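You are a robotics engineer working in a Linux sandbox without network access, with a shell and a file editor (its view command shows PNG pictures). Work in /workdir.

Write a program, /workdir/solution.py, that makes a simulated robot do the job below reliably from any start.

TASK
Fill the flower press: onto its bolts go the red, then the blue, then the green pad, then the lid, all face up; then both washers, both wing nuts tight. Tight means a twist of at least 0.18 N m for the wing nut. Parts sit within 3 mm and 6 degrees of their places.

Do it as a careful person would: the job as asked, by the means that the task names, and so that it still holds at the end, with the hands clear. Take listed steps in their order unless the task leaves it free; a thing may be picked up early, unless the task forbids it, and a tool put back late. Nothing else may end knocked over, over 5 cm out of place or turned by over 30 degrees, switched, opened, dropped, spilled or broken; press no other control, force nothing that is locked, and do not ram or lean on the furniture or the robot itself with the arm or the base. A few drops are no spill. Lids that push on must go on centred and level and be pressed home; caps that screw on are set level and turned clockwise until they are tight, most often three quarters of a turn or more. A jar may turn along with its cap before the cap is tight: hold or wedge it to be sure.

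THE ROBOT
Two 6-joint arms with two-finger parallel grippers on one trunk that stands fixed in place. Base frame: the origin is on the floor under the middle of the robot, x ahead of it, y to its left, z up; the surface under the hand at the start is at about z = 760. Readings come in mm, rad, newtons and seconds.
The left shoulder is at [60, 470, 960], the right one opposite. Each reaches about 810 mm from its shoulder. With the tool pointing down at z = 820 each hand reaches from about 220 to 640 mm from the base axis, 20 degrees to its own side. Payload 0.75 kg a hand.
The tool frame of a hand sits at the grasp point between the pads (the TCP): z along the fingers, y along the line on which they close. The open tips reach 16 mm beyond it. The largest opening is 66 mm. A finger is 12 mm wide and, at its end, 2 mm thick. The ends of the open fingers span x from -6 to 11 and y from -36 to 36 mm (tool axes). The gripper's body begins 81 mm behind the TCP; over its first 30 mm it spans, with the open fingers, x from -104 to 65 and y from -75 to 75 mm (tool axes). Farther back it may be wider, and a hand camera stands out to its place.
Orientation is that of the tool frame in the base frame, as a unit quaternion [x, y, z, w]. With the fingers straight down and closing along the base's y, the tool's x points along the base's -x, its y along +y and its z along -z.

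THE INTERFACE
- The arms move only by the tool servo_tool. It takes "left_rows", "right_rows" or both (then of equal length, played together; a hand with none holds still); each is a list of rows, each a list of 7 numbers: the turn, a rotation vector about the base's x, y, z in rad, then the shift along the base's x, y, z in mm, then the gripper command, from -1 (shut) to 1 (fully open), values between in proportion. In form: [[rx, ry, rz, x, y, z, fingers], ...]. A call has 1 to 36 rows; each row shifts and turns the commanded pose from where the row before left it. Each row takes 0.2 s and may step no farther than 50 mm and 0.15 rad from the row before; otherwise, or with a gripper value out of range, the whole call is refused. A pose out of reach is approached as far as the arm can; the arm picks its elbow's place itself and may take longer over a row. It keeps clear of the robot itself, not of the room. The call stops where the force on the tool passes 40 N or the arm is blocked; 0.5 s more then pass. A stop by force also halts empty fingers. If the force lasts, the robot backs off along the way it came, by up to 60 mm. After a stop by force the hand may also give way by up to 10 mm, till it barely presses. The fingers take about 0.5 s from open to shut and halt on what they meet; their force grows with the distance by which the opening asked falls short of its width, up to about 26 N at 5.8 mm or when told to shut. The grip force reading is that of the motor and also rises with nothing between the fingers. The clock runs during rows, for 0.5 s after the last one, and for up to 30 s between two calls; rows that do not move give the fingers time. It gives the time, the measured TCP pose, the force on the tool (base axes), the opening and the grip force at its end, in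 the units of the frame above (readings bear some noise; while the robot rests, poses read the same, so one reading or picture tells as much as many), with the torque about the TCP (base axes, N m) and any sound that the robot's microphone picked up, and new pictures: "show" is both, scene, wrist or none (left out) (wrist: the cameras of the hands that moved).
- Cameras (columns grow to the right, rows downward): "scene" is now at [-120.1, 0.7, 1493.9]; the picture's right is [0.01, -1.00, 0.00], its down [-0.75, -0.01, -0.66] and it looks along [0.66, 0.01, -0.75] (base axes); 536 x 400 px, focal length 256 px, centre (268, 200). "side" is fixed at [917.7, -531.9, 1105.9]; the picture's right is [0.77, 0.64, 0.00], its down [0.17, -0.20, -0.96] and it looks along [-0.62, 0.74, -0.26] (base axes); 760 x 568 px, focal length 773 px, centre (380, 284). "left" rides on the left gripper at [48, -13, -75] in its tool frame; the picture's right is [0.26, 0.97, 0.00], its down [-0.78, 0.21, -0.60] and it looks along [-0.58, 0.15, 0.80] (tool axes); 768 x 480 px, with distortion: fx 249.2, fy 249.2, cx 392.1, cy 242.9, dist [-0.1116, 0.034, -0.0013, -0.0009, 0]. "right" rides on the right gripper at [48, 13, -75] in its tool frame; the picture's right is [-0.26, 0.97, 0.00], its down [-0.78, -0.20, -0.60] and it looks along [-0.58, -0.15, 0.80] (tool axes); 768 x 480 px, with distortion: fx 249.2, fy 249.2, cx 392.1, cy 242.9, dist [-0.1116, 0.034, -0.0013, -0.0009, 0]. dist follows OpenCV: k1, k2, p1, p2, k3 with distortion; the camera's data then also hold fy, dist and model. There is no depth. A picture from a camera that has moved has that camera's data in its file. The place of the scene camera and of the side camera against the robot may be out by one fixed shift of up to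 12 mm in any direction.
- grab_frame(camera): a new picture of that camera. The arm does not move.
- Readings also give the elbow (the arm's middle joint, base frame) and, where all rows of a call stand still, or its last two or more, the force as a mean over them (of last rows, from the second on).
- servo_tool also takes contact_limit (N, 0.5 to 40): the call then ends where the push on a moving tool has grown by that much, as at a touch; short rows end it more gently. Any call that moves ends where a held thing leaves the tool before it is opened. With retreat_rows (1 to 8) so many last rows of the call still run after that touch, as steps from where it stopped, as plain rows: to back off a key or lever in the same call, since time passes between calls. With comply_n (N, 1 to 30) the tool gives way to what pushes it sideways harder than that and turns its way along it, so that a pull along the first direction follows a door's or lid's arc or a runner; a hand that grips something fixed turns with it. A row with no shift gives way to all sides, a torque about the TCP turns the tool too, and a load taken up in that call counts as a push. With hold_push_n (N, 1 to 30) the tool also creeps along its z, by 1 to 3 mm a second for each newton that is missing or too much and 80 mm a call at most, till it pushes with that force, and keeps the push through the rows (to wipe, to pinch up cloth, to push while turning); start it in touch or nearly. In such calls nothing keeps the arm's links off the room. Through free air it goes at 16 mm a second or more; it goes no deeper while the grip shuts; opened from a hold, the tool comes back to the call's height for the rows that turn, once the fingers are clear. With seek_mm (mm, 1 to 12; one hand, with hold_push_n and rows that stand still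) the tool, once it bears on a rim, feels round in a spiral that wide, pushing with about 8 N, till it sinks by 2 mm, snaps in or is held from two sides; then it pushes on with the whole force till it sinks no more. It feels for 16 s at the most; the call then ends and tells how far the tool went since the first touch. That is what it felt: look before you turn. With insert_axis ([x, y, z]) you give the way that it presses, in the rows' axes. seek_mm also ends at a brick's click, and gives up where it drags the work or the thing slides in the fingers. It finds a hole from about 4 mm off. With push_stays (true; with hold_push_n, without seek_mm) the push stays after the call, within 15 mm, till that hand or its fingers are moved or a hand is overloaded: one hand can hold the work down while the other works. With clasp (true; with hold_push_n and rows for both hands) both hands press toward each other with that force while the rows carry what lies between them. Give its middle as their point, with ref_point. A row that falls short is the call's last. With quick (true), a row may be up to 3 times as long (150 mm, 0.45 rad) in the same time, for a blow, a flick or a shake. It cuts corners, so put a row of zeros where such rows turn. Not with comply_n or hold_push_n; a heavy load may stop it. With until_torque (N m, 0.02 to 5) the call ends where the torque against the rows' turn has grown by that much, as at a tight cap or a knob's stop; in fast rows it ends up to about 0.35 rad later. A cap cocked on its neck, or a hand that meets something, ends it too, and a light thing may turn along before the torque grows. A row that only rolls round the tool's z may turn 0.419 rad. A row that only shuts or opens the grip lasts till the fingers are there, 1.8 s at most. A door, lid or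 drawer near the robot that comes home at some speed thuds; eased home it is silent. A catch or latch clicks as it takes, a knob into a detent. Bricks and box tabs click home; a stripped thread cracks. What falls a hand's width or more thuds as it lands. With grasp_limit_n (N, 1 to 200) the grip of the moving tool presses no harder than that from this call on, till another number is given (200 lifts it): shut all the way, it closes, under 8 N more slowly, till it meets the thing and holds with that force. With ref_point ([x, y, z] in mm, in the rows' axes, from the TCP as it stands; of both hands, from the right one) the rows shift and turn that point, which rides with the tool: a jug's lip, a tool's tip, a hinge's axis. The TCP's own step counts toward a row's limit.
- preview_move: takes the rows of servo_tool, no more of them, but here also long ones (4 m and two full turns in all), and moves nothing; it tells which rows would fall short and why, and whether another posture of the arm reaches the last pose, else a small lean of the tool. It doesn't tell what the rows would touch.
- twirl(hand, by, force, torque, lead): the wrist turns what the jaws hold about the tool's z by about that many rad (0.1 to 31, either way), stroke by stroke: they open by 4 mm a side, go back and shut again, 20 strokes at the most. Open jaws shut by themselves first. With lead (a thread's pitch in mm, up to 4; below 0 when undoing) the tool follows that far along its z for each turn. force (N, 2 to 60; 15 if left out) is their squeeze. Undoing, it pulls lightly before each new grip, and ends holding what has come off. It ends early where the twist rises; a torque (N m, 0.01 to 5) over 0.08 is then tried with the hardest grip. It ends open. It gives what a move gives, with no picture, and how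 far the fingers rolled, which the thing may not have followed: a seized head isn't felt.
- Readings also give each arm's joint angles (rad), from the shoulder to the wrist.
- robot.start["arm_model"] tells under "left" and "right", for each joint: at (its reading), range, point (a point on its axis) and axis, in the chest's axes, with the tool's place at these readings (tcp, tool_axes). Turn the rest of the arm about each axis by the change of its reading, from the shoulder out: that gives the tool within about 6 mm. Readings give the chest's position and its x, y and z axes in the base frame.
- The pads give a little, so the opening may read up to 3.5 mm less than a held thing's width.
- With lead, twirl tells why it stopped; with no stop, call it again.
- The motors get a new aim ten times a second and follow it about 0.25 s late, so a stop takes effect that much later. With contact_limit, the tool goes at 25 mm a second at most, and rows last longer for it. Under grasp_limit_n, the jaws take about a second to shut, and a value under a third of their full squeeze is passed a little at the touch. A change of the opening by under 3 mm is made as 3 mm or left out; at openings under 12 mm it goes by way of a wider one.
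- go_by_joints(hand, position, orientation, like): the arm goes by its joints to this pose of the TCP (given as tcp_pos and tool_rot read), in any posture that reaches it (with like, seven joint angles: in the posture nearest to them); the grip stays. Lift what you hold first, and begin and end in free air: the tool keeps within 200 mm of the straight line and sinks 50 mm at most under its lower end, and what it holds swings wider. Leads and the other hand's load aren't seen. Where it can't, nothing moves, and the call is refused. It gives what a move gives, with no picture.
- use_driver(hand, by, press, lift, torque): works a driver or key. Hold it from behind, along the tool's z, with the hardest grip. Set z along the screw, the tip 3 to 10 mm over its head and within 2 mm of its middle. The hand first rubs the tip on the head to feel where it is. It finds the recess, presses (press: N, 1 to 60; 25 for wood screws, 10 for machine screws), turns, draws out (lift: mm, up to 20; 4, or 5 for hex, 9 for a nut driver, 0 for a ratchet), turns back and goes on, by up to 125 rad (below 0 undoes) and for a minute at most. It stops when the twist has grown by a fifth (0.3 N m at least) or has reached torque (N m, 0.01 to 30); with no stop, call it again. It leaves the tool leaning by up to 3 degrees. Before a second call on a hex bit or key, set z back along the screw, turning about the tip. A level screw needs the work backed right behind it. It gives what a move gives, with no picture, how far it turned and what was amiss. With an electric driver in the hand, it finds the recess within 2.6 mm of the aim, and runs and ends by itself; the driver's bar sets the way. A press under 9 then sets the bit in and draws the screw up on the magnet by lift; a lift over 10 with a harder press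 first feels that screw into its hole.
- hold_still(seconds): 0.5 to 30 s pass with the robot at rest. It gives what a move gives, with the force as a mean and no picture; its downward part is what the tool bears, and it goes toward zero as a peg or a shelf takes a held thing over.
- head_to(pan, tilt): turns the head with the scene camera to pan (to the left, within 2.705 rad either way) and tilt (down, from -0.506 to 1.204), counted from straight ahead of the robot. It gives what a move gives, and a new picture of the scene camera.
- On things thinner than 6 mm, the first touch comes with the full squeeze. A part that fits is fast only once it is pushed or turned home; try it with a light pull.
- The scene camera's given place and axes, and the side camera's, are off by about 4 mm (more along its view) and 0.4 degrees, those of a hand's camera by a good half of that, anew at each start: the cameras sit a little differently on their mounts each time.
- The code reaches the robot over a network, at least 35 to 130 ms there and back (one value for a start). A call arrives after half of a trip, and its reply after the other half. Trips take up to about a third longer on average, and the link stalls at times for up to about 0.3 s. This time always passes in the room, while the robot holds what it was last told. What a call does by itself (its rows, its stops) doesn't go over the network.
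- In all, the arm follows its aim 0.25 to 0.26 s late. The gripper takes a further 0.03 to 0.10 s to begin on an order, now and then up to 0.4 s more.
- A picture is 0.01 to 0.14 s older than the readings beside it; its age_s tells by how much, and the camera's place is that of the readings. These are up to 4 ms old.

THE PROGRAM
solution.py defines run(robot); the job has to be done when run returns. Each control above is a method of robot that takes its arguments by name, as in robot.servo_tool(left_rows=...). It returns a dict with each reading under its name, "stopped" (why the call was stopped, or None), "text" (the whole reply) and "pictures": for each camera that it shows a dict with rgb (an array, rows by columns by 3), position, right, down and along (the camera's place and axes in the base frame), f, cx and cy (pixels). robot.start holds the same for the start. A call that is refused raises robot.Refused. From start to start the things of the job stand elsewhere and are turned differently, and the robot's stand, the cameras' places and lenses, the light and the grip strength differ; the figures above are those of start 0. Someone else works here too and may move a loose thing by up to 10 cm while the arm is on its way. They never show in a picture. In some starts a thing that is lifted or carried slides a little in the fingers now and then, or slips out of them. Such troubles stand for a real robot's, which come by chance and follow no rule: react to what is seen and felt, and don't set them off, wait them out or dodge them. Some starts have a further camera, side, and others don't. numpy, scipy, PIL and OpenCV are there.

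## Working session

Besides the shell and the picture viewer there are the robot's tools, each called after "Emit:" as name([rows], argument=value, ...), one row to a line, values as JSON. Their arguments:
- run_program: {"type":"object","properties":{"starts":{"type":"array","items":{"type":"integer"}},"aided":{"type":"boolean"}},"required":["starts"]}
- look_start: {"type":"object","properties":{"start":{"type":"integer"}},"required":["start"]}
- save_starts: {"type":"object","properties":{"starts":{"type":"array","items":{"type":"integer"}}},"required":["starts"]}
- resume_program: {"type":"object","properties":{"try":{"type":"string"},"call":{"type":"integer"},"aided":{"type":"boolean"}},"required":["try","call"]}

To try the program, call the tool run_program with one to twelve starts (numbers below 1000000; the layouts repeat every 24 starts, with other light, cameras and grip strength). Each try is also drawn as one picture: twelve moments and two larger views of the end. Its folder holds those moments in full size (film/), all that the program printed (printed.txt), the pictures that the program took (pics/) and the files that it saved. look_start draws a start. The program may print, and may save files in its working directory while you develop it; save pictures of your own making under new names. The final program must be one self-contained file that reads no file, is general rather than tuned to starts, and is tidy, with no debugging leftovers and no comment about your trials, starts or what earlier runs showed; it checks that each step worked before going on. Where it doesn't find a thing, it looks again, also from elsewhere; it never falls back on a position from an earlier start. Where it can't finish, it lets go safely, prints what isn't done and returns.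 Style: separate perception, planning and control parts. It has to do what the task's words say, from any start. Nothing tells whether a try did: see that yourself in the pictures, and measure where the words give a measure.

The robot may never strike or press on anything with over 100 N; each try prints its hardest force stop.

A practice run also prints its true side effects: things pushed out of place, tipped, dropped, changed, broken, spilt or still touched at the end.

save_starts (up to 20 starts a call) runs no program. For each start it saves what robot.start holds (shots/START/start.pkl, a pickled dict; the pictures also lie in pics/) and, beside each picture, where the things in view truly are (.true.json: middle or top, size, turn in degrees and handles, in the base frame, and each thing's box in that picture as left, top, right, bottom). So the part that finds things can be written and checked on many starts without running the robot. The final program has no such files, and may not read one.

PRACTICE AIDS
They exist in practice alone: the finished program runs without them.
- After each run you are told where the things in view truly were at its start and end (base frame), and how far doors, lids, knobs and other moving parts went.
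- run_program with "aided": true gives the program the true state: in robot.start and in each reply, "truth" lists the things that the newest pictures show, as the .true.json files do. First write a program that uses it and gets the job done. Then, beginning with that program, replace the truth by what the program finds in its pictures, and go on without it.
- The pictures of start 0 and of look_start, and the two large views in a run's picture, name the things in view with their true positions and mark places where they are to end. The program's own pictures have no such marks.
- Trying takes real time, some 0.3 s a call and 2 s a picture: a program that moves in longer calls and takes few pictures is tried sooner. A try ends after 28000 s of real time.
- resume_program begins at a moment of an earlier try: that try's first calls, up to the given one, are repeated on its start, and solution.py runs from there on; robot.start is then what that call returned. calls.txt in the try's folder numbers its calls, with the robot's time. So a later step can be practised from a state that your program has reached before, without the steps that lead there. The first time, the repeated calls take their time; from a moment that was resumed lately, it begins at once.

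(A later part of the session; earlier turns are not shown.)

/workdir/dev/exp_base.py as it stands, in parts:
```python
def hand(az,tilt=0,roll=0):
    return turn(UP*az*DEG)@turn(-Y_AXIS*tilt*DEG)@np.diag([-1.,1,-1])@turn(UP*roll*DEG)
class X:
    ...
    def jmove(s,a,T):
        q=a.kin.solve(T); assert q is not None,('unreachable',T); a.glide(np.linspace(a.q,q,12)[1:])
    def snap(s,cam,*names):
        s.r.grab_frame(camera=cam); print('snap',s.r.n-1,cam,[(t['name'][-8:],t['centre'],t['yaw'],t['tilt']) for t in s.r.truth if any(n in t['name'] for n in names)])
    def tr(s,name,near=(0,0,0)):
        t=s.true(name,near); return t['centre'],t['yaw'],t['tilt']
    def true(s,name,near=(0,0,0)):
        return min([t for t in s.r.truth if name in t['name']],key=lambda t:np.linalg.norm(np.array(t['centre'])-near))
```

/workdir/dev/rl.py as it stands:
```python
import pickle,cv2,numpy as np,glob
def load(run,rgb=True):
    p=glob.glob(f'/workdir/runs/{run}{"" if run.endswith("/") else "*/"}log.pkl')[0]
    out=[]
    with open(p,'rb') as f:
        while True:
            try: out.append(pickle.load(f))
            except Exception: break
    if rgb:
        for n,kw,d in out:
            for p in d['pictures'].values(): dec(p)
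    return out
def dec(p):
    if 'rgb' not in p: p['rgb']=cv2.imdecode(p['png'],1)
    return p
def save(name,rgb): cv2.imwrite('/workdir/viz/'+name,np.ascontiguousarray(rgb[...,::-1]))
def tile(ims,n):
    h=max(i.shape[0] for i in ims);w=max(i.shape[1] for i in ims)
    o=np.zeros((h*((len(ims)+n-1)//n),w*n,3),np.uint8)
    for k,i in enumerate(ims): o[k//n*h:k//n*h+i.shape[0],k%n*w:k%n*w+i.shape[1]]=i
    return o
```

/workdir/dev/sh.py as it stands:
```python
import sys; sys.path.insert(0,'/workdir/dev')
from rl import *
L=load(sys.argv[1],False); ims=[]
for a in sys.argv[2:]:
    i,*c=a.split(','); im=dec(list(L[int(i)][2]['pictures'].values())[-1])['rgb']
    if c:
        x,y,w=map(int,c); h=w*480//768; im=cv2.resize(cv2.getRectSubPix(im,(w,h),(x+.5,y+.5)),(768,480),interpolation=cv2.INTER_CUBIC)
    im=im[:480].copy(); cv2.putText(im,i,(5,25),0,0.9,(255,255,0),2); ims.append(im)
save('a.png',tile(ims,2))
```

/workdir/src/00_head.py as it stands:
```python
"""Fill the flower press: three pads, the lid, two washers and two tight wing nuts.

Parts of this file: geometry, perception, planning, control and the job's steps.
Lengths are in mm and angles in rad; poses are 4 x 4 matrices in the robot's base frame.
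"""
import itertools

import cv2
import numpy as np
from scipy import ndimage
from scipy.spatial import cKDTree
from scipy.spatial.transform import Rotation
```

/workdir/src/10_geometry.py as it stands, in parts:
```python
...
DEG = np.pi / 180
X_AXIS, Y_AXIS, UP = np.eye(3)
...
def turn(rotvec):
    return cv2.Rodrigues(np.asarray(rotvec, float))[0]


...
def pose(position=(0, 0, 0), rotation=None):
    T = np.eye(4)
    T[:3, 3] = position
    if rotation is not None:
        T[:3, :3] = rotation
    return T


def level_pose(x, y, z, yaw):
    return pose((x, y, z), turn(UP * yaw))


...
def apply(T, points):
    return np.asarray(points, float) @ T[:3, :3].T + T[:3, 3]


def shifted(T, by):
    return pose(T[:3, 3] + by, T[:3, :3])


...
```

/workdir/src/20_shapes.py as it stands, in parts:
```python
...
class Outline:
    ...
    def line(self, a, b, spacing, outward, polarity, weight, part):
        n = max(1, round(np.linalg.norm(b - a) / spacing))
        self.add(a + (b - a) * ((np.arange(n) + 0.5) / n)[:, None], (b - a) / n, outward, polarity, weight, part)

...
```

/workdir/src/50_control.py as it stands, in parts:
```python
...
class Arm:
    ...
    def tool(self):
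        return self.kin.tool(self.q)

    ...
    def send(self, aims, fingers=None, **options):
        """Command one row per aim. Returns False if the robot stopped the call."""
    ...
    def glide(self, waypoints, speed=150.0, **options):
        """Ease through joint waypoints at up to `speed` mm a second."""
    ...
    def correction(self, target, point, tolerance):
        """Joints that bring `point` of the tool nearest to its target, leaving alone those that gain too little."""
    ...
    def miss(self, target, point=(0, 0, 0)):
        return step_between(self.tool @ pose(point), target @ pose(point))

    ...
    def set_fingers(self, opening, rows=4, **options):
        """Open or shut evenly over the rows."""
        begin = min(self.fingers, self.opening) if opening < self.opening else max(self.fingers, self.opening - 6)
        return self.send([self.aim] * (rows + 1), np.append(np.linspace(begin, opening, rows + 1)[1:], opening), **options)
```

```bash
cd /workdir; cat > dev/mkexp.sh <<'E'
#!/bin/bash
cd /workdir; cat src/00_head.py src/10_geometry.py src/15_kinematics.py src/20_shapes.py src/30_pictures.py src/35_filter.py src/50_control.py dev/logwrap.py dev/exp_base.py - > solution.py
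E
bash dev/mkexp.sh <<'E'
def tipat(p,R,x=2): return pose(np.array(p,float)-R@[x,0,16],R)
def probe(x,L,bolt,R,name,offs,lift,px=2):
    for o in offs:
        T=tipat(bolt+R@[*o,0]+UP*lift,R,px)
        x.line(L,shifted(T,UP*4),60); x.snap('left')
        for zz in (1.5,-1,-3):
            T2=shifted(T,UP*zz)
            L.glide([L.correction(T2,(0,0,10),(.4,.4,.8,.012,.012,.005))],20,learn=False); print(o,zz,L.miss(T2)*[1,1,1,1e3,1e3,1e3],L.force,x.tr(name,bolt))
        x.snap('left','base')
        if o!=offs[-1]: x.line(L,shifted(L.tool,UP*8),30,settle=False,learn=False)
    return T
def run(robot):
    x=X(robot,('left',)); L=x.L
    B=level_pose(498.62,78.16,760,-87.88*DEG); bolt=apply(B,(-74,0,68.6))
    R=hand(-60)
    W=tipat((511.2,203.16,761.2),R)
    L.set_fingers(40); x.jmove(L,shifted(W,UP*90)); x.snap('left','washer','base'); x.line(L,shifted(W,UP*15)); x.snap('left')
    x.line(L,W,40); L.set_fingers(0,8); print('washer',L.opening,x.tr('washer',bolt))
    x.line(L,shifted(W,UP*85),settle=False); x.snap('left')
    T=probe(x,L,bolt,R,'washer',[(0,0.01),(0,0.7),(0,-0.7),(0.7,0),(-0.7,0),(0,0)],1.2)
    x.line(L,shifted(T,UP*-12),30,settle=False,learn=False); L.set_fingers(50); x.line(L,shifted(T,UP*30),settle=False); x.snap('left','washer')
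    # upright the nut
    c=np.array([626,215,766.5])+3.4*turn(UP*12*DEG)@X_AXIS
    R=hand(12,20); G=pose(c-R@[3,0,12.5],R)
    x.jmove(L,shifted(G,UP*85)); x.line(L,G@pose((0,0,-20))); x.snap('left','nut'); x.line(L,G,40); L.set_fingers(0,8); print('nut',L.opening,x.tr('nut',c)); x.snap('left')
    x.line(L,shifted(G,UP*40),settle=False); x.snap('left','nut')
    c=np.array([550,230,766.8]); R=turn(UP*78*DEG)@G[:3,:3]; G=pose(c-R@[3,0,12.5],R)
    x.jmove(L,shifted(G,UP*40)); x.line(L,shifted(G,UP*15))
    for f in (8,4,2,1):
        L.send([L.aim]*8,0,grasp_limit_n=f); print(f,L.opening); x.snap('left','nut')
    L.send([L.aim]*3,0,grasp_limit_n=200)
    x.line(L,G,20,settle=False,learn=False); L.set_fingers(55,8);  x.line(L,shifted(G,UP*50),settle=False); x.snap('left','nut')
    t=x.true('nut',c); print(t); az=t['yaw']-90
    if t['tilt']>45:
        c=np.array([*t['centre'][:2],766.5])+3.4*turn(UP*az*DEG)@X_AXIS
        R=hand(az+180,15); G=pose(c-R@[3,0,11],R)
        x.jmove(L,shifted(G,UP*50)); x.line(L,G@pose((0,0,-25))); x.snap('left','nut'); x.line(L,G,40); L.set_fingers(0,8); print('nut',L.opening,x.tr('nut',c)); x.snap('left')
        x.line(L,shifted(G,UP*60),settle=False); x.snap('left','nut')
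        R=hand(az+180,48,180); c[2]=760+15; G=pose(c-R@[3,0,11],R)
        x.jmove(L,shifted(G,UP*60)); x.snap('left','nut'); x.line(L,shifted(G,UP*6)); x.line(L,G,20,settle=False,learn=False); x.snap('side','nut'); L.set_fingers(55,8);  x.line(L,shifted(G,UP*50),settle=False); x.snap('left','nut')
    x.jmove(L,tipat(c+UP*40,hand(-30))); x.snap('left','nut')
E
```

```text
(no output)
```

Emit:
resume_program(try="009_start0", call=160, aided=true)

```text
start 0: the program ran to its end; ended at 493 s after 152 calls; force stops 0; side effects: none; picture: runs/012_start0/film.png
truly, at the start (base frame, mm): flower press base middle [499.0, 78.0, 794.0], turned -88.0 degrees; poppy pad middle [334.0, -28.0, 777.0], turned -92.0 degrees; cornflower pad middle [419.0, 183.0, 777.0], turned -92.0 degrees; blotter pad middle [341.0, 186.0, 777.0], turned -92.0 degrees; flower press lid middle [412.0, -31.0, 779.0], turned -92.0 degrees; thick washer middle [511.0, 203.0, 763.0], turned 162.0 degrees; thick washer middle [487.0, -73.0, 763.0], turned 23.0 degrees; wing nut middle [626.0, 215.0, 766.0], turned 102.0 degrees; wing nut middle [445.0, -202.0, 766.0], turned 110.0 degrees; drying board middle [377.0, 77.0, 766.0], turned -92.0 degrees
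truly, at the end (base frame, mm): flower press base middle [499.0, 72.0, 794.0], turned -88.0 degrees; poppy pad middle [500.0, 71.0, 778.0], turned -87.0 degrees; cornflower pad middle [500.0, 72.0, 787.0], turned -88.0 degrees; blotter pad middle [499.0, 72.0, 796.0], turned -88.0 degrees; flower press lid middle [500.0, 71.0, 807.0], turned -87.0 degrees; thick washer middle [498.0, 154.0, 822.0], turned 163.0 degrees; thick washer middle [487.0, -73.0, 763.0], turned 23.0 degrees; wing nut middle [548.0, 226.0, 766.0], turned -5.0 degrees; wing nut middle [445.0, -202.0, 766.0], turned 110.0 degrees; drying board middle [377.0, 77.0, 766.0], turned -92.0 degrees; sketch block middle [825.0, 140.0, 764.0], turned -95.0 degrees; large paper block middle [805.0, -65.0, 765.0], turned -87.0 degrees; round brush middle [614.0, -525.0, 775.0], turned 90.0 degrees
.3  0.5 -2.3  2.7  4.9  0.7] [-3.   1.7 -0.2] ([496.0, 152.0, 837.0], 162.0, 1)
(0, 0) -1 [-0.2  0.4 -0.  -0.8  1.3  1.6] [-0.9  1.1 -0.9] ([496.0, 152.0, 832.0], 162.0, 0)
(0, 0) -3 [-0.7  0.5 -1.7 -0.4  3.  -5.3] [ 0.1 -0.6 -0.8] ([496.0, 152.0, 832.0], 162.0, 0)
snap 83 left [('ess base', [499.0, 72.0, 794.0], -88.0, 0)]
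snap 87 left [('k washer', [498.0, 154.0, 822.0], 163.0, 90), ('k washer', [487.0, -73.0, 763.0], 23.0, 0)]
  move [621.2 214.  798.1] first [ 0.5  0.4 -2.3  2.4 -0.  -4.4] after 6 [-0.3  0.6  0.2  3.   4.9 -1.4]
snap 96 left [('wing nut', [626.0, 215.0, 766.0], 102.0, 90), ('wing nut', [445.0, -202.0, 766.0], 110.0, 90)]
  move [627.9 215.4 779.3] first [-1.2  1.4 -1.8  4.3  4.7 -0.4] after 6 [-0.4 -0.6 -0.4 -2.8  2.3  1.2]
nut 32.8 ([626.0, 215.0, 767.0], 102.0, 90)
snap 105 left []
snap 107 left [('wing nut', [627.0, 215.0, 807.0], 102.0, 90), ('wing nut', [445.0, -202.0, 766.0], 110.0, 90)]
8 33.1
snap 114 left [('wing nut', [550.0, 227.0, 782.0], -180.0, 90), ('wing nut', [445.0, -202.0, 766.0], 110.0, 90)]
4 33.3
snap 116 left [('wing nut', [550.0, 227.0, 782.0], -180.0, 90), ('wing nut', [445.0, -202.0, 766.0], 110.0, 90)]
2 33.6
snap 118 left [('wing nut', [550.0, 227.0, 782.0], -180.0, 91), ('wing nut', [445.0, -202.0, 766.0], 110.0, 90)]
1 33.6
snap 120 left [('wing nut', [550.0, 227.0, 782.0], -180.0, 91), ('wing nut', [445.0, -202.0, 766.0], 110.0, 90)]
snap 125 left [('wing nut', [550.0, 229.0, 766.0], -179.0, 118), ('wing nut', [445.0, -202.0, 766.0], 110.0, 90)]
{'name': 'wing nut', 'centre': [550.0, 229.0, 766.0], 'size': [34.0, 13.0, 18.0], 'yaw': -179.0, 'tilt': 118, 'foot_top_z': [756.0, 776.0]}
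  move [549.8 238.8 802. ] first [ 0.2 -0.2 -1.2 -2.2 -1.4  1.7] after 6 [-0.1  0.2 -0.9 -1.7  3.2  3.2]
snap 134 left [('wing nut', [550.0, 229.0, 766.0], -179.0, 118), ('wing nut', [445.0, -202.0, 766.0], 110.0, 90)]
nut 32.8 ([550.0, 229.0, 766.0], -179.0, 118)
snap 138 left []
snap 140 left [('wing nut', [550.0, 229.0, 825.0], -179.0, 118), ('wing nut', [445.0, -202.0, 766.0], 110.0, 90)]
snap 142 left [('wing nut', [549.0, 233.0, 828.0], 1.0, 55), ('wing nut', [445.0, -202.0, 766.0], 110.0, 90)]
snap 147 side [('wing nut', [550.0, 233.0, 771.0], 1.0, 55), ('wing nut', [445.0, -202.0, 766.0], 110.0, 90)]
snap 150 left [('wing nut', [548.0, 226.0, 766.0], -5.0, 90), ('wing nut', [445.0, -202.0, 766.0], 110.0, 90)]
snap 152 left [('wing nut', [548.0, 226.0, 766.0], -5.0, 90), ('wing nut', [445.0, -202.0, 766.0], 110.0, 90)]
```

```bash
cd /workdir; tail -10 /tmp/bash_jobs.1000/de01c6fa3e7a/stdout | cut -c1-900; head -48 runs/012_start0/printed.txt | cut -c1-200
```

```text
22/ 39 3 p [0.5 4.8 0.1] t0/0 r [1.2 2.9 0.9] t0/0 b [-0.7 4. 0.4] t0/0 g [-0.8 3.2 0.5] t0/0 l [3.4 4.3 0.9] t0/0
thick washer 0 true 18 noblob 0 nofit 0 wrong [] ok [0.65 0.67 0.87] false 1 []
thick washer 150 true 56 noblob 0 nofit 2 wrong [] ok [0.65 0.7  0.89] false 10 []
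thick washer 210 true 103 noblob 1 nofit 3 wrong [] ok [0.62 0.82 0.87] false 15 []
thick washer 270 true 70 noblob 0 nofit 7 wrong [] ok [0.68 0.79 0.86] false 58 [0.7]
wing nut 0 true 20 noblob 0 nofit 0 wrong [0.37] ok [0.41 0.48 0.55] false 22 [0.34, 0.37]
wing nut 150 true 61 noblob 0 nofit 0 wrong [0.33, 0.37, 0.39] ok [0.35 0.47 0.55] false 216 [0.4, 0.41, 0.41, 0.42, 0.43, 0.43, 0.44, 0.47]
wing nut 210 true 62 noblob 0 nofit 0 wrong [0.36, 0.36, 0.36, 0.37, 0.38, 0.38, 0.39, 0.39, 0.39, 0.42, 0.46] ok [0.43 0.51 0.59] false 773 [0.46, 0.46, 0.46, 0.47, 0.49, 0.49, 0.51, 0.52]
wing nut 270 true 87 noblob 1 nofit 1 wrong [0.33, 0.34, 0.34, 0.36, 0.36, 0.36, 0.37, 0.38, 0.39, 0.39, 0.41, 0.43, 0.44, 0.45, 0.47, 0.5] ok [0.42 0.47 0.6 ] false 678 [0.49, 0.49, 0.49, 0.49, 0.49, 0.5, 0.52, 0.54]
[('1/', 5, 'w', 0.43, (346, 291)), ('1/', 5, 'w', 0.42, (235, 336)), ('1/', 5, 'w', 0.39, (346, 252)), ('1/', 7, 'w', 0.38, (346, 291)), ('1/', 7, 'w', 0.4, (271, 102)), ('1/', 9, 'w', 0.41, (643, 36)), ('1/', 13, 'w', 0.39, (571, 360)), ('1/', 13, 'w', 0.47, (688, 60)), ('1/', 17, 'w', 0.41, (340, 255)), ('1/', 19, 'w', 0.4, (238, 336)), ('1/', 19, 'w', 0.41, (340, 255)), ('1/', 21, 'w', 0.41, (337, 264)), ('1/', 23, 'w', 0.4, (349, 348)), ('1/', 33, 'w', 0.43, (691, 237)), ('1/', 44, 'w', 0.49, (334, -114)), ('1/', 44, 'w', 0.45, (325, -69)), ('1/', 48, 'w', 0.4, (469, 6)), ('1/', 50, 'w', 0.42, (601, -360)), ('1/', 50, 'w', 0.43, (631, -360)), ('1/', 50, 'w', 0.38, (682, -360))]
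snap 4 left [('ess base', [499.0, 78.0, 794.0], -88.0, 0), ('k washer', [511.0, 203.0, 763.0], 162.0, 0), ('k washer', [487.0, -73.0, 763.0], 23.0, 0)]
snap 10 left []
  move [512.2 201.4 777.2] first [-2.3 -1.5 -5.8  3.   6.4  4.4] after 6 [ 0.4  0.3  1.3  5.   2.5 -0.5]
washer 18.8 ([510.0, 202.0, 764.0], 162.0, 0)
snap 20 left []
  move [496.9 150.4 849.8] first [ 1.9  1.6  5.5 -2.9 -6.4 -1.1] after 2 [ 0.   0.4  1.2 -6.3  5.3  1. ]
snap 24 left []
(0, 0.01) 1.5 [ 0.3  0.3 -0.3 -6.9  4.5  1. ] [-0.4  0.4 -1. ] ([496.0, 152.0, 836.0], 162.0, 1)
(0, 0.01) -1 [-0.5  0.9 -1.1 -4.9  7.3  1.1] [ 1.3 -1.3 -0.2] ([496.0, 152.0, 834.0], 162.0, 1)
(0, 0.01) -3 [-0.1  1.  -2.9 -5.6  6.4  0.2] [ 0.1  0.1 -0.5] ([496.0, 151.0, 833.0], 162.0, 1)
snap 28 left [('ess base', [499.0, 72.0, 794.0], -88.0, 0)]
snap 36 left []
(0, 0.7) 1.5 [ 0.5  0.1  1.2 -1.5 -2.5 -2.5] [ 0.2  0.2 -1.1] ([496.0, 152.0, 834.0], 162.0, 0)
(0, 0.7) -1 [-0.4  0.2 -2.1 -1.   1.1 -1.7] [ 2.9 -1.7  0.5] ([497.0, 152.0, 835.0], 162.0, 0)
(0, 0.7) -3 [-0.9  0.6 -1.6 -1.   1.1 -1.7] [0.2 0.6 0.5] ([497.0, 152.0, 832.0], 162.0, 0)
snap 40 left [('ess base', [499.0, 72.0, 794.0], -88.0, 0)]
snap 47 left []
(0, -0.7) 1.5 [-0.6  0.2  0.5 -4.1  0.8  0.1] [-0.2  0.8 -0.6] ([496.0, 152.0, 835.0], 162.0, 1)
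(0, -0.7) -1 [-0.9  0.3 -1.6 -4.7  2.6  1.6] [-0.8  1.1 -0.8] ([496.0, 152.0, 834.0], 162.0, 1)
(0, -0.7) -3 [-0.4  0.5 -1.4 -4.7 -2.5 -0.1] [-0.6  1.4 -1. ] ([496.0, 152.0, 832.0], 162.0, 0)
snap 51 left [('ess base', [499.0, 72.0, 794.0], -88.0, 0)]
snap 55 left []
(0.7, 0) 1.5 [-0.6  0.1 -2.1 -4.6  5.7 -0.9] [ 2.1 -1.1  0. ] ([496.0, 153.0, 837.0], 162.0, 0)
(0.7, 0) -1 [-0.5  0.3 -1.7 -5.4  2.3 -1.3] [-0.2  0.8 -0.9] ([496.0, 153.0, 834.0], 162.0, 0)
(0.7, 0) -3 [-0.5 -0.2 -2.4 -9.8 -0.6 -1.1] [ 0.8 -1.3 -0.6] ([496.0, 153.0, 833.0], 162.0, 0)
snap 59 left [('ess base', [499.0, 72.0, 794.0], -88.0, 0)]
snap 68 left []
(-0.7, 0) 1.5 [-0.   0.4  0.6  4.4 -2.  -0.3] [ 0.4 -1.   0.1] ([496.0, 151.0, 835.0], 162.0, 1)
(-0.7, 0) -1 [-0.4  0.3 -1.3  3.9 -0.6 -0.1] [ 1.2 -1.  -0.5] ([497.0, 151.0, 834.0], 162.0, 1)
(-0.7, 0) -3 [ 0.1  0.3 -2.2  4.6 -1.7 -0.3] [ 0.1 -0.3 -0.3] ([496.0, 151.0, 833.0], 162.0, 1)
snap 72 left [('ess base', [499.0, 72.0, 794.0], -88.0, 0)]
snap 79 left []
(0, 0) 1.5 [-0.3  0.5 -2.3  2.7  4.9  0.7] [-3.   1.7 -0.2] ([496.0, 152.0, 837.0], 162.0, 1)
(0, 0) -1 [-0.2  0.4 -0.  -0.8  1.3  1.6] [-0.9  1.1 -0.9] ([496.0, 152.0, 832.0], 162.0, 0)
(0, 0) -3 [-0.7  0.5 -1.7 -0.4  3.  -5.3] [ 0.1 -0.6 -0.8] ([496.0, 152.0, 832.0], 162.0, 0)
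snap 83 left [('ess base', [499.0, 72.0, 794.0], -88.0, 0)]
snap 87 left [('k washer', [498.0, 154.0, 822.0], 163.0, 90), ('k washer', [487.0, -73.0, 763.0], 23.0, 0)]
  move [621.2 214.  798.1] first [ 0.5  0.4 -2.3  2.4 -0.  -4.4] after 6 [-0.3  0.6  0.2  3.   4.9 -1.4]
snap 96 left [('wing nut', [626.0, 215.0, 766.0], 102.0, 90), ('wing nut', [445.0, -202.0, 766.0], 110.0, 90)]
  move [627.9 215.4 779.3] first [-1.2  1.4 -1.8  4.3  4.7 -0.4] after 6 [-0.4 -0.6 -0.4 -2.8  2.3  1.2]
nut 32.8 ([626.0, 215.0, 767.0], 102.0, 90)
snap 105 left []
snap 107 left [('wing nut', [627.0, 215.0, 807.0], 102.0, 90), ('wing nut', [445.0, -202.0, 766.0], 110.0, 90)]
8 33.1
snap 114 left [('wing nut', [550.0, 227.0, 782.0], -180.0, 90), ('wing nut', [445.0, -202.0, 766.0], 110.0, 90)]
4 33.3
snap 116 left [('wing nut', [550.0, 227.0, 782.0], -180.0, 90), ('wing nut', [445.0, -202.0, 766.0], 110.0, 90)]
2 33.6
```

```bash
cd /workdir; python3 - <<'E'
import sys; sys.path.insert(0,'dev')
from rl import *
L=load('012_start0/',False)
for i in range(0,29):
    d=L[i][2]
    print(i,L[i][0],d.get('left_tcp_pos'),d.get('left_opening'),d.get('left_force'),[t['centre'] for t in d.get('truth',[]) if 'base' in t['name']])
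E
python3 dev/sh.py 012_start0/ 10 24,392,240,330 120,392,240,330 134,392,240,330
```

```text
0 start [498.5, 77.9, 878.9] 65.8 [0.1, 0.4, 0.0] [[499.0, 78.0, 794.0]]
1 go_by_joints [498.5, 77.8, 879.1] 65.8 [0.9, -0.9, -0.8] [[499.0, 78.0, 794.0]]
2 servo_tool [498.5, 77.8, 879.2] 40.0 [1.7, -0.6, 0.1] [[499.0, 78.0, 794.0]]
3 servo_tool [511.8, 198.9, 866.3] 40.0 [-0.7, -0.7, -1.8] [[499.0, 78.0, 794.0]]
4 grab_frame None None None [[499.0, 78.0, 794.0]]
5 servo_tool [513.7, 197.7, 794.5] 40.0 [1.0, -0.7, -0.1] [[499.0, 78.0, 794.0]]
6 servo_tool [512.5, 198.4, 794.1] 40.0 [0.5, -0.7, -0.5] [[499.0, 78.0, 794.0]]
7 servo_tool [512.5, 198.3, 794.2] 40.0 [0.7, -0.1, -0.6] [[499.0, 78.0, 794.0]]
8 servo_tool [511.6, 198.6, 792.4] 40.0 [0.4, 0.4, -0.4] [[499.0, 78.0, 794.0]]
9 servo_tool [512.3, 198.3, 792.6] 40.0 [0.3, -0.2, -0.8] [[499.0, 78.0, 794.0]]
10 grab_frame None None None [[499.0, 78.0, 794.0]]
11 servo_tool [514.5, 199.8, 783.7] 39.7 [1.1, 2.4, 5.0] [[499.0, 77.0, 794.0]]
12 servo_tool [514.0, 199.7, 783.2] 39.7 [-2.0, 2.0, 1.7] [[499.0, 77.0, 794.0]]
13 servo_tool [513.8, 201.2, 777.9] 39.7 [-1.0, 2.6, 3.2] [[499.0, 76.0, 794.0]]
14 servo_tool [512.8, 199.2, 777.0] 39.7 [1.0, -0.3, 0.5] [[499.0, 74.0, 794.0]]
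15 servo_tool [511.6, 197.6, 776.6] 39.7 [0.3, -0.5, 2.8] [[499.0, 72.0, 794.0]]
16 servo_tool [511.8, 198.1, 776.3] 40.0 [0.9, -1.0, -0.4] [[499.0, 72.0, 794.0]]
17 servo_tool [511.8, 198.0, 776.3] 39.7 [0.3, -0.1, -0.3] [[499.0, 72.0, 794.0]]
18 servo_tool [511.3, 197.2, 776.2] 18.8 [2.2, -0.8, 0.8] [[499.0, 72.0, 794.0]]
19 servo_tool [510.8, 198.2, 859.5] 18.8 [-3.0, 0.7, -1.0] [[499.0, 72.0, 794.0]]
20 grab_frame None None None [[499.0, 72.0, 794.0]]
21 servo_tool [494.7, 145.1, 844.9] 18.8 [3.2, -3.0, 1.1] [[499.0, 72.0, 794.0]]
22 servo_tool [495.5, 146.9, 849.3] 18.8 [0.3, -0.7, -1.4] [[499.0, 72.0, 794.0]]
23 servo_tool [496.4, 146.2, 849.2] 18.8 [1.4, -1.5, -0.5] [[499.0, 72.0, 794.0]]
24 grab_frame None None None [[499.0, 72.0, 794.0]]
25 servo_tool [496.2, 146.4, 848.3] 18.8 [-0.4, 0.4, -1.0] [[499.0, 72.0, 794.0]]
26 servo_tool [497.0, 145.7, 846.5] 18.8 [1.3, -1.3, -0.2] [[499.0, 72.0, 794.0]]
27 servo_tool [496.6, 145.6, 846.3] 18.8 [0.1, 0.1, -0.5] [[499.0, 72.0, 794.0]]
28 grab_frame None None None [[499.0, 72.0, 794.0]]
```

View /workdir/viz/a.png

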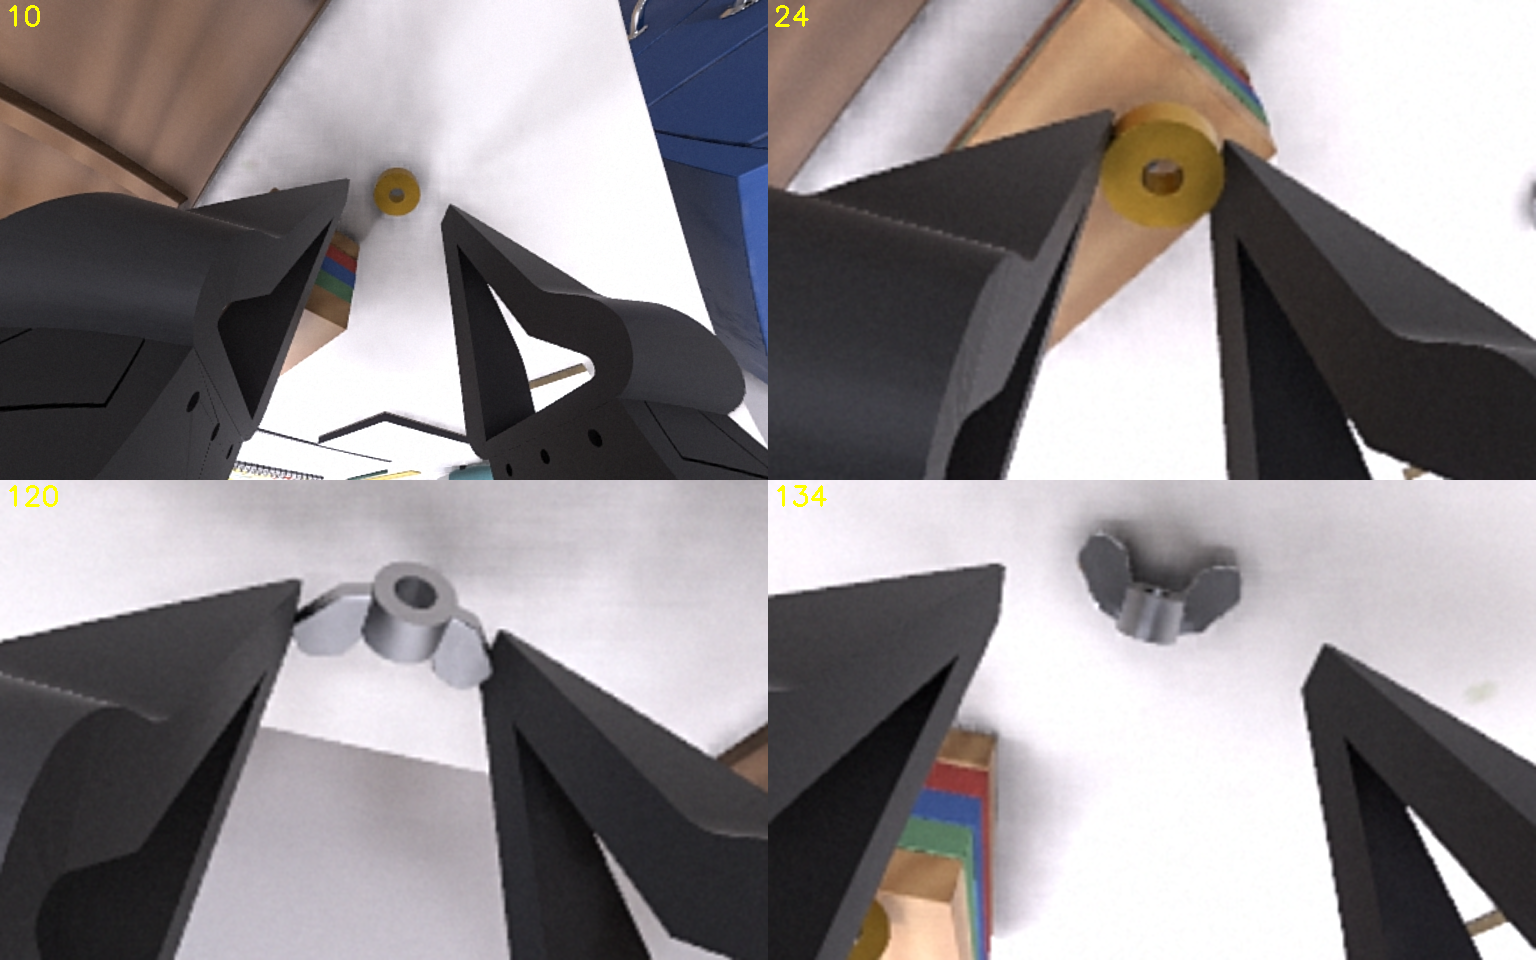

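```bash
cd /workdir; cat >> dev/exp_base.py <<'E'
def tipat(p,R,x=2): return pose(np.array(p,float)-R@[x,0,16],R)
def probe(x,L,bolt,R,name,offs,lift,px=2,zs=(1.5,-1,-3)):
    for o in offs:
        T=tipat(bolt+R@[*o,0]+UP*lift,R,px)
        x.line(L,shifted(T,UP*4),60); x.snap('left')
        for zz in zs:
            T2=shifted(T,UP*zz)
            L.glide([L.correction(T2,(0,0,10),(.4,.4,.8,.012,.012,.005))],20,learn=False); print(o,zz,L.miss(T2)[:3],L.force,x.tr(name,bolt))
        x.snap('left','base')
        if o!=offs[-1]: x.line(L,shifted(L.tool,UP*8),30,settle=False,learn=False)
    return T
E
bash dev/mkexp.sh <<'E'
def run(robot):
    x=X(robot,('left',)); L=x.L
    B=level_pose(498.62,78.16,760,-87.88*DEG); bolt=apply(B,(-74,0,68.6))
    R=hand(-90)
    W=tipat((511.2,203.16,761.2),R)
    L.set_fingers(36); x.jmove(L,shifted(W,UP*90)); x.snap('left','washer','base'); x.line(L,shifted(W,UP*15)); x.snap('left')
    x.line(L,W,40); L.set_fingers(0,8); print('washer',L.opening,x.tr('washer',bolt))
    x.line(L,shifted(W,UP*85),settle=False); x.snap('left')
    T=probe(x,L,bolt,R,'washer',[(0,0.01),(0,1),(0,-1),(1,0),(-1,0),(0,0)],1.2,zs=(1.5,-1,-3,-4))
    x.line(L,shifted(T,UP*-12),30,settle=False,learn=False); L.set_fingers(50); x.line(L,shifted(T,UP*30),settle=False); x.snap('left','washer')
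    # upright the nut
    c=np.array([626,215,766.5])+3.4*turn(UP*12*DEG)@X_AXIS
    R=hand(12,20); G=pose(c-R@[3,0,12.5],R)
    x.jmove(L,shifted(G,UP*85)); x.line(L,G@pose((0,0,-20))); x.snap('left','nut'); x.line(L,G,40); L.set_fingers(0,8); print('nut',L.opening,x.tr('nut',c)); x.snap('left')
    x.line(L,shifted(G,UP*40),settle=False); x.snap('left','nut')
    c=np.array([560,230,767.8]); R=hand(90,10); G=pose(c-R@[3,0,12.5],R)
    x.jmove(L,shifted(G,UP*40)); x.line(L,shifted(G,UP*5)); x.snap('left','nut')
    x.line(L,G,20,settle=False,learn=False); L.set_fingers(55,8);  x.line(L,shifted(G,UP*50),settle=False); x.snap('left','nut')
    t=x.true('nut',c); print(t); az=t['yaw']-90
    if t['tilt']>45:
        c=np.array([*t['centre'][:2],766.5])+3.4*turn(UP*az*DEG)@X_AXIS
        R=hand(az+180,15); G=pose(c-R@[3,0,11],R)
        x.jmove(L,shifted(G,UP*50)); x.line(L,G@pose((0,0,-25))); x.snap('left','nut'); x.line(L,G,40); L.set_fingers(0,8); print('nut',L.opening,x.tr('nut',c)); x.snap('left')
        x.line(L,shifted(G,UP*60),settle=False); x.snap('left','nut')
        R=hand(az+180,48,180); c[2]=760+15; G=pose(c-R@[3,0,11],R)
        x.jmove(L,shifted(G,UP*60)); x.snap('left','nut'); x.line(L,shifted(G,UP*6)); x.line(L,G,20,settle=False,learn=False); x.snap('side','nut'); L.set_fingers(55,8);  x.line(L,shifted(G,UP*50),settle=False); x.snap('left','nut')
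    x.jmove(L,tipat(c+UP*40,hand(-30))); x.snap('left','nut')
E
```

```text
(no output)
```

Emit:
resume_program(try="009_start0", call=160, aided=true)

```text
start 0: the program ran to its end; ended at 500 s after 157 calls; force stops 0; side effects: none; picture: runs/013_start0/film.png
truly, at the start (base frame, mm): flower press base middle [499.0, 78.0, 794.0], turned -88.0 degrees; poppy pad middle [334.0, -28.0, 777.0], turned -92.0 degrees; cornflower pad middle [419.0, 183.0, 777.0], turned -92.0 degrees; blotter pad middle [341.0, 186.0, 777.0], turned -92.0 degrees; flower press lid middle [412.0, -31.0, 779.0], turned -92.0 degrees; thick washer middle [511.0, 203.0, 763.0], turned 162.0 degrees; thick washer middle [487.0, -73.0, 763.0], turned 23.0 degrees; wing nut middle [626.0, 215.0, 766.0], turned 102.0 degrees; wing nut middle [445.0, -202.0, 766.0], turned 110.0 degrees; drying board middle [377.0, 77.0, 766.0], turned -92.0 degrees
truly, at the end (base frame, mm): flower press base middle [499.0, 78.0, 794.0], turned -88.0 degrees; poppy pad middle [500.0, 77.0, 778.0], turned -87.0 degrees; cornflower pad middle [500.0, 78.0, 787.0], turned -87.0 degrees; blotter pad middle [499.0, 78.0, 796.0], turned -88.0 degrees; flower press lid middle [499.0, 79.0, 807.0], turned -87.0 degrees; thick washer middle [496.0, 152.0, 816.0], turned 157.0 degrees; thick washer middle [487.0, -73.0, 763.0], turned 23.0 degrees; wing nut middle [529.0, 214.0, 769.0], turned 100.0 degrees; wing nut middle [445.0, -202.0, 766.0], turned 110.0 degrees; drying board middle [377.0, 77.0, 766.0], turned -92.0 degrees; sketch block middle [825.0, 140.0, 764.0], turned -95.0 degrees; large paper block middle [805.0, -65.0, 765.0], turned -87.0 degrees; round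 brush middle [614.0, -525.0, 775.0], turned 90.0 degrees
1  0.9 -3.4] [-1.4  1.1  0.6] ([497.0, 151.0, 833.0], 157.0, 1)
(-1, 0) -4 [-1.2  1.1 -3.2] [ 1.9 -1.2  4. ] ([497.0, 151.0, 832.0], 157.0, 1)
snap 79 left [('ess base', [499.0, 78.0, 794.0], -87.0, 0)]
snap 85 left []
(0, 0) 1.5 [-0.4  0.2 -3.3] [-0.3  0.7  0.7] ([496.0, 153.0, 838.0], 157.0, 1)
(0, 0) -1 [-0.2  0.1 -2.2] [-2.6  2.8 -0.4] ([496.0, 153.0, 834.0], 157.0, 1)
(0, 0) -3 [-0.4  0.6 -0.8] [-2.4  1.1 -0.9] ([496.0, 152.0, 831.0], 157.0, 1)
(0, 0) -4 [ 0.2  0.2 -1.2] [-2.3  1.2 -0.6] ([496.0, 153.0, 830.0], 157.0, 1)
snap 90 left [('ess base', [499.0, 78.0, 794.0], -88.0, 0)]
snap 94 left [('k washer', [496.0, 152.0, 816.0], 157.0, 0), ('k washer', [487.0, -73.0, 763.0], 23.0, 0)]
snap 102 left [('wing nut', [626.0, 215.0, 766.0], 102.0, 90), ('wing nut', [445.0, -202.0, 766.0], 110.0, 90)]
  move [627.9 215.4 779.3] first [-0.1  0.8 -0.   5.6  4.9  1.8] after 6 [ 0.2  0.7 -0.   4.8  4.3  2. ]
nut 32.8 ([626.0, 215.0, 767.0], 102.0, 90)
snap 111 left []
snap 113 left [('wing nut', [625.0, 215.0, 805.0], 102.0, 90), ('wing nut', [445.0, -202.0, 766.0], 110.0, 90)]
  move [560.  230.8 785.6] first [ 0.4 -0.9  1.9 -2.  -4.5 -0.3] after 6 [-0.  -0.5  0.1  5.   9.1  1. ]
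snap 122 left [('wing nut', [560.0, 226.0, 773.0], -180.0, 101), ('wing nut', [445.0, -202.0, 766.0], 110.0, 90)]
snap 126 left [('wing nut', [561.0, 224.0, 766.0], -180.0, 90), ('wing nut', [445.0, -202.0, 766.0], 110.0, 90)]
{'name': 'wing nut', 'centre': [561.0, 224.0, 766.0], 'size': [34.0, 13.0, 18.0], 'yaw': -180.0, 'tilt': 90, 'foot_top_z': [755.0, 777.0]}
snap 131 left [('wing nut', [561.0, 224.0, 766.0], -180.0, 90), ('wing nut', [445.0, -202.0, 766.0], 110.0, 90)]
  move [561.  227.3 777.9] first [ 1.1 -0.4 -0.9 -0.2 -1.4 -1.8] after 6 [ 0.9  0.2 -0.8  2.7  1.4  3. ]
nut 32.2 ([561.0, 224.0, 766.0], -177.0, 90)
snap 140 left []
STOP stopped in row 5 (left hand): the held thing left the tool; the commanded pose is now the measured one
snap 142 left [('wing nut', [530.0, 215.0, 769.0], 96.0, 0), ('wing nut', [445.0, -202.0, 766.0], 110.0, 90)]
snap 144 left [('wing nut', [530.0, 215.0, 769.0], 96.0, 0), ('wing nut', [445.0, -202.0, 766.0], 110.0, 90)]
snap 152 side [('wing nut', [530.0, 215.0, 769.0], 96.0, 0), ('wing nut', [445.0, -202.0, 766.0], 110.0, 90)]
snap 155 left [('wing nut', [529.0, 214.0, 769.0], 100.0, 0), ('wing nut', [445.0, -202.0, 766.0], 110.0, 90)]
snap 157 left [('wing nut', [529.0, 214.0, 769.0], 100.0, 0), ('wing nut', [445.0, -202.0, 766.0], 110.0, 90)]
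```

```bash
cd /workdir; head -42 runs/013_start0/printed.txt | cut -c1-150 | grep -v snap; python3 dev/sh.py 013_start0/ 111,392,240,300 140,392,240,300 131,392,240,300 90,392,240,300
```

```text
  move [511.2 201.2 792.2] first [-1.7 -1.1 -1.1  2.9  1.8 -0. ] after 6 [ 0.5 -0.9  0.8 -0.1 -6.6  1.1]
  move [511.2 201.2 777.2] first [ 0.6  0.6 -0.8  3.2  2.5  1.9] after 6 [-0.7  0.9  0.2  5.6  9.5 -2.8]
washer 18.0 ([512.0, 203.0, 764.0], 157.0, 1)
(0, 0.01) 1.5 [-0.2 -0.2 -0.9] [ 0.4 -1.9  0.4] ([496.0, 153.0, 835.0], 157.0, 1)
(0, 0.01) -1 [-0.2 -0.2 -2.4] [-2.3  2.5 -1.5] ([496.0, 153.0, 834.0], 157.0, 1)
(0, 0.01) -3 [0.4 0.5 1.3] [-1.1  0.4 -2.8] ([496.0, 152.0, 828.0], 157.0, 1)
(0, 0.01) -4 [ 0.4  0.4 -0. ] [-0.8  0.9 -1.4] ([496.0, 152.0, 829.0], 157.0, 1)
(0, 1) 1.5 [ 0.2 -0.1  0.5] [ 0.6 -0.8 -1.3] ([497.0, 153.0, 834.0], 157.0, 1)
(0, 1) -1 [ 0.2 -0.5 -0.4] [-0.9  1.6 -1.8] ([497.0, 153.0, 832.0], 157.0, 1)
(0, 1) -3 [ 0.1  0.2 -2.2] [ 0.3 -0.6  1.8] ([497.0, 153.0, 832.0], 157.0, 1)
(0, 1) -4 [-0.   0.3 -3.5] [ 0.4  0.7 -0.2] ([497.0, 152.0, 832.0], 157.0, 1)
  move [494.9 150.1 849.8] first [ 0.3 -1.1 -0.4 -0.2  1.  -1.4] after 4 [-0.3  0.1 -1.1  6.5  2.2 -1.4]
(0, -1) 1.5 [ 0.4 -0.2 -1.3] [-2.5  1.2 -0.7] ([495.0, 153.0, 835.0], 157.0, 1)
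(0, -1) -1 [ 0.  -0.1 -0.5] [-2.6  1.8 -1.2] ([495.0, 153.0, 832.0], 157.0, 1)
(0, -1) -3 [-0.   0.1  0.1] [-2.1  1.  -1.8] ([495.0, 153.0, 830.0], 157.0, 1)
(0, -1) -4 [-0.3  0.1 -1.2] [-1.7  1.3 -0.6] ([495.0, 152.0, 830.0], 157.0, 1)
  move [495.9 151.1 849.8] first [-0.8 -0.6 -0.1  2.4 -2.9 -2. ] after 5 [ -0.2  -0.   -0.8  -1.4 -11.1  -0.6]
(1, 0) 1.5 [-1.   0.3 -3.4] [-0.1 -0.4  0.4] ([497.0, 154.0, 838.0], 157.0, 1)
(1, 0) -1 [-0.9  0.1 -0.5] [ 4.7 -3.2  5.2] ([497.0, 154.0, 832.0], 157.0, 0)
(1, 0) -3 [-0.5  0.  -3.1] [-2.7  2.4  0.1] ([496.0, 154.0, 833.0], 157.0, 1)
(1, 0) -4 [-1.8  0.9 -5.2] [-3.9  3.2 -0.3] ([498.0, 153.0, 834.0], 157.0, 0)
(-1, 0) 1.5 [-0.3  0.6 -0.9] [ 1.2 -1.7  0.5] ([496.0, 151.0, 835.0], 157.0, 1)
(-1, 0) -1 [-0.1 -0.3 -1.2] [-0.8  0.8 -0.6] ([496.0, 152.0, 833.0], 157.0, 1)
(-1, 0) -3 [-1.1  0.9 -3.4] [-1.4  1.1  0.6] ([497.0, 151.0, 833.0], 157.0, 1)
(-1, 0) -4 [-1.2  1.1 -3.2] [ 1.9 -1.2  4. ] ([497.0, 151.0, 832.0], 157.0, 1)
(0, 0) 1.5 [-0.4  0.2 -3.3] [-0.3  0.7  0.7] ([496.0, 153.0, 838.0], 157.0, 1)
(0, 0) -1 [-0.2  0.1 -2.2] [-2.6  2.8 -0.4] ([496.0, 153.0, 834.0], 157.0, 1)
(0, 0) -3 [-0.4  0.6 -0.8] [-2.4  1.1 -0.9] ([496.0, 152.0, 831.0], 157.0, 1)
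```

View /workdir/viz/a.png

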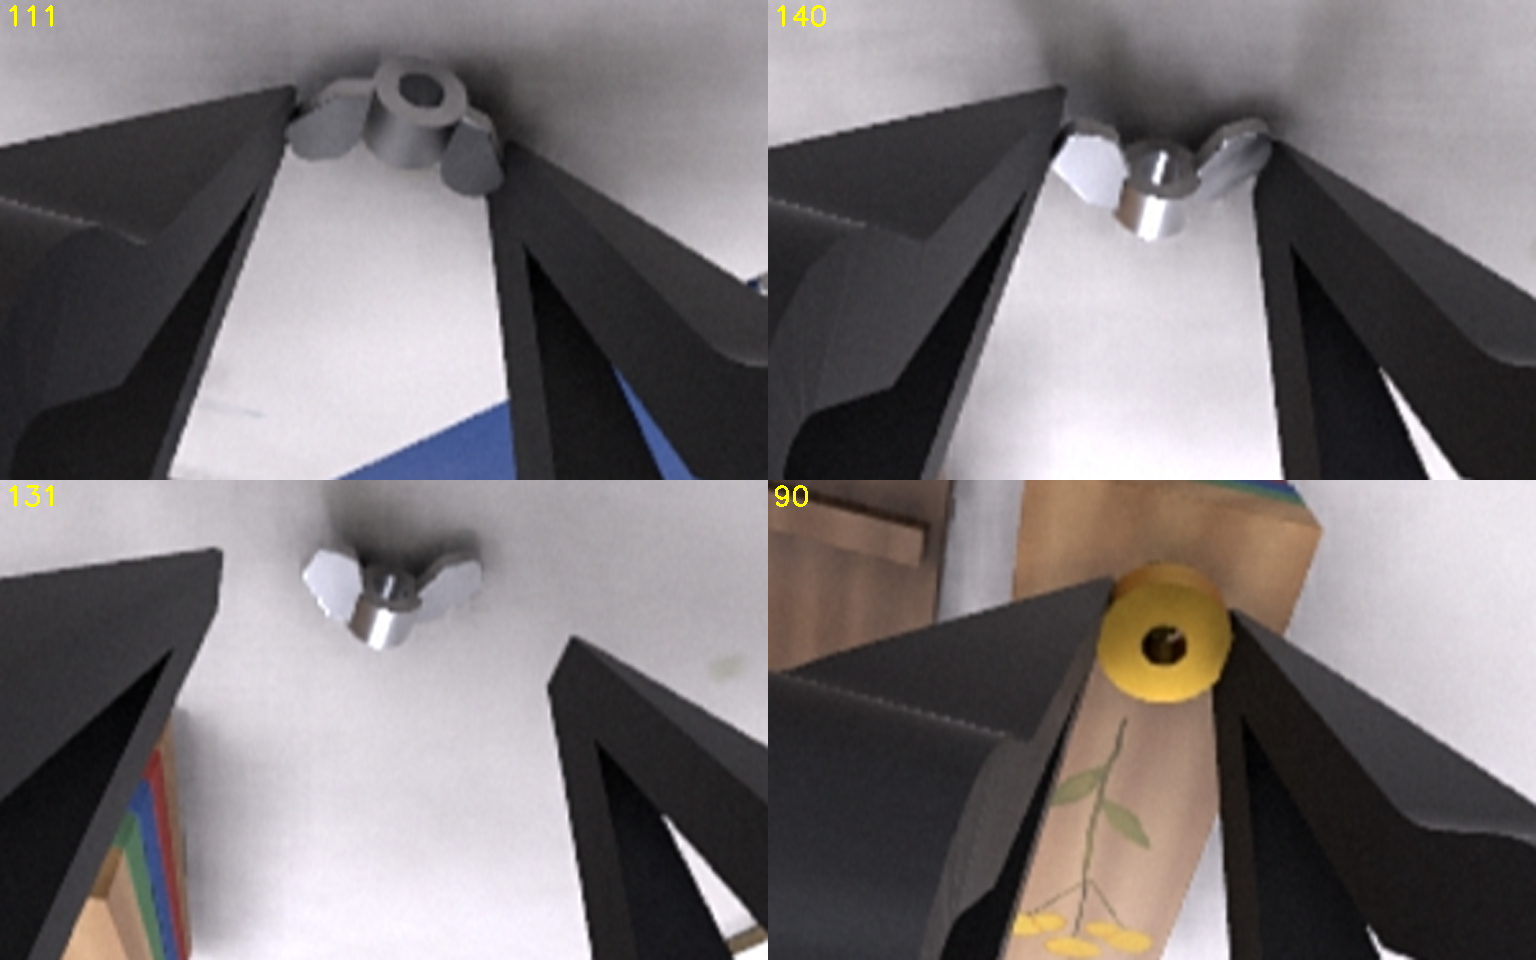

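```bash
cd /workdir; tail -1 runs/013_start0/calls.txt; python3 - <<'E'
import json,glob
for s in range(24):
    seen=[]
    for f in glob.glob(f'shots/{s}/pics/*.true.json'):
        for x in json.load(open(f))['things']:
            x.pop('box',None)
            if x not in seen and x['name']=='wing nut': seen.append(x)
    print(s,[x['foot_top_z'] for x in seen],end='; ')
E
bash dev/mkexp.sh <<'E'
def run(robot):
    x=X(robot,('left',)); L=x.L
    B=level_pose(498.62,78.16,760,-87.88*DEG); bolt=apply(B,(-74,0,68.6))
    R=hand(-80)
    W=tipat((529,214,761.2),R,1)
    L.set_fingers(30); x.jmove(L,shifted(W,UP*60)); x.snap('left','nut','base'); x.line(L,shifted(W,UP*22)); x.snap('left')
    x.line(L,W,40); L.set_fingers(0,8); print('nut',L.opening,x.tr('nut',bolt))
    x.line(L,shifted(W,UP*85),settle=False); x.snap('left')
    R=hand(-20)
    T=probe(x,L,bolt,R,'nut',[(0,0)],1.2,1,zs=(1.5,-1,-3,-4,-5))
    print('q',L.q)
    for k in range(8):
        a=L.aim.copy(); n=3; d=np.eye(6)[5]*-0.1
        L.send([a+d*(i+1) for i in range(n)]); print(k,L.tool[:3,3],L.force,L.torque*10,L.opening,x.tr('nut',bolt))
    x.snap('left','nut','base'); x.snap('side')
E
```

```text
317 500.3 s grab_frame
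0 [[760.0, 773.0], [760.0, 773.0]]; 1 [[755.0, 777.0], [760.0, 773.0]]; 2 [[760.0, 773.0], [760.0, 773.0]]; 3 [[760.0, 773.0], [760.0, 773.0]]; 4 [[760.0, 773.0], [760.0, 773.0]]; 5 [[760.0, 773.0], [760.0, 778.0]]; 6 [[760.0, 773.0], [760.0, 773.0]]; 7 [[760.0, 773.0], [760.0, 773.0]]; 8 [[760.0, 773.0], [760.0, 778.0]]; 9 [[760.0, 773.0], [760.0, 773.0]]; 10 [[760.0, 773.0], [760.0, 773.0]]; 11 [[760.0, 773.0], [760.0, 773.0]]; 12 [[760.0, 773.0], [760.0, 773.0]]; 13 [[760.0, 773.0], [760.0, 773.0]]; 14 [[760.0, 773.0], [760.0, 773.0]]; 15 [[760.0, 773.0], [760.0, 773.0]]; 16 [[760.0, 773.0], [760.0, 773.0]]; 17 [[760.0, 773.0], [760.0, 773.0]]; 18 [[760.0, 773.0], [760.0, 773.0]]; 19 [[760.0, 773.0], [760.0, 773.0]]; 20 [[760.0, 773.0], [760.0, 773.0]]; 21 [[760.0, 773.0], [760.0, 773.0]]; 22 [[760.0, 773.0], [760.0, 773.0]]; 23 [[760.0, 773.0], [760.0, 773.0]]; 
```

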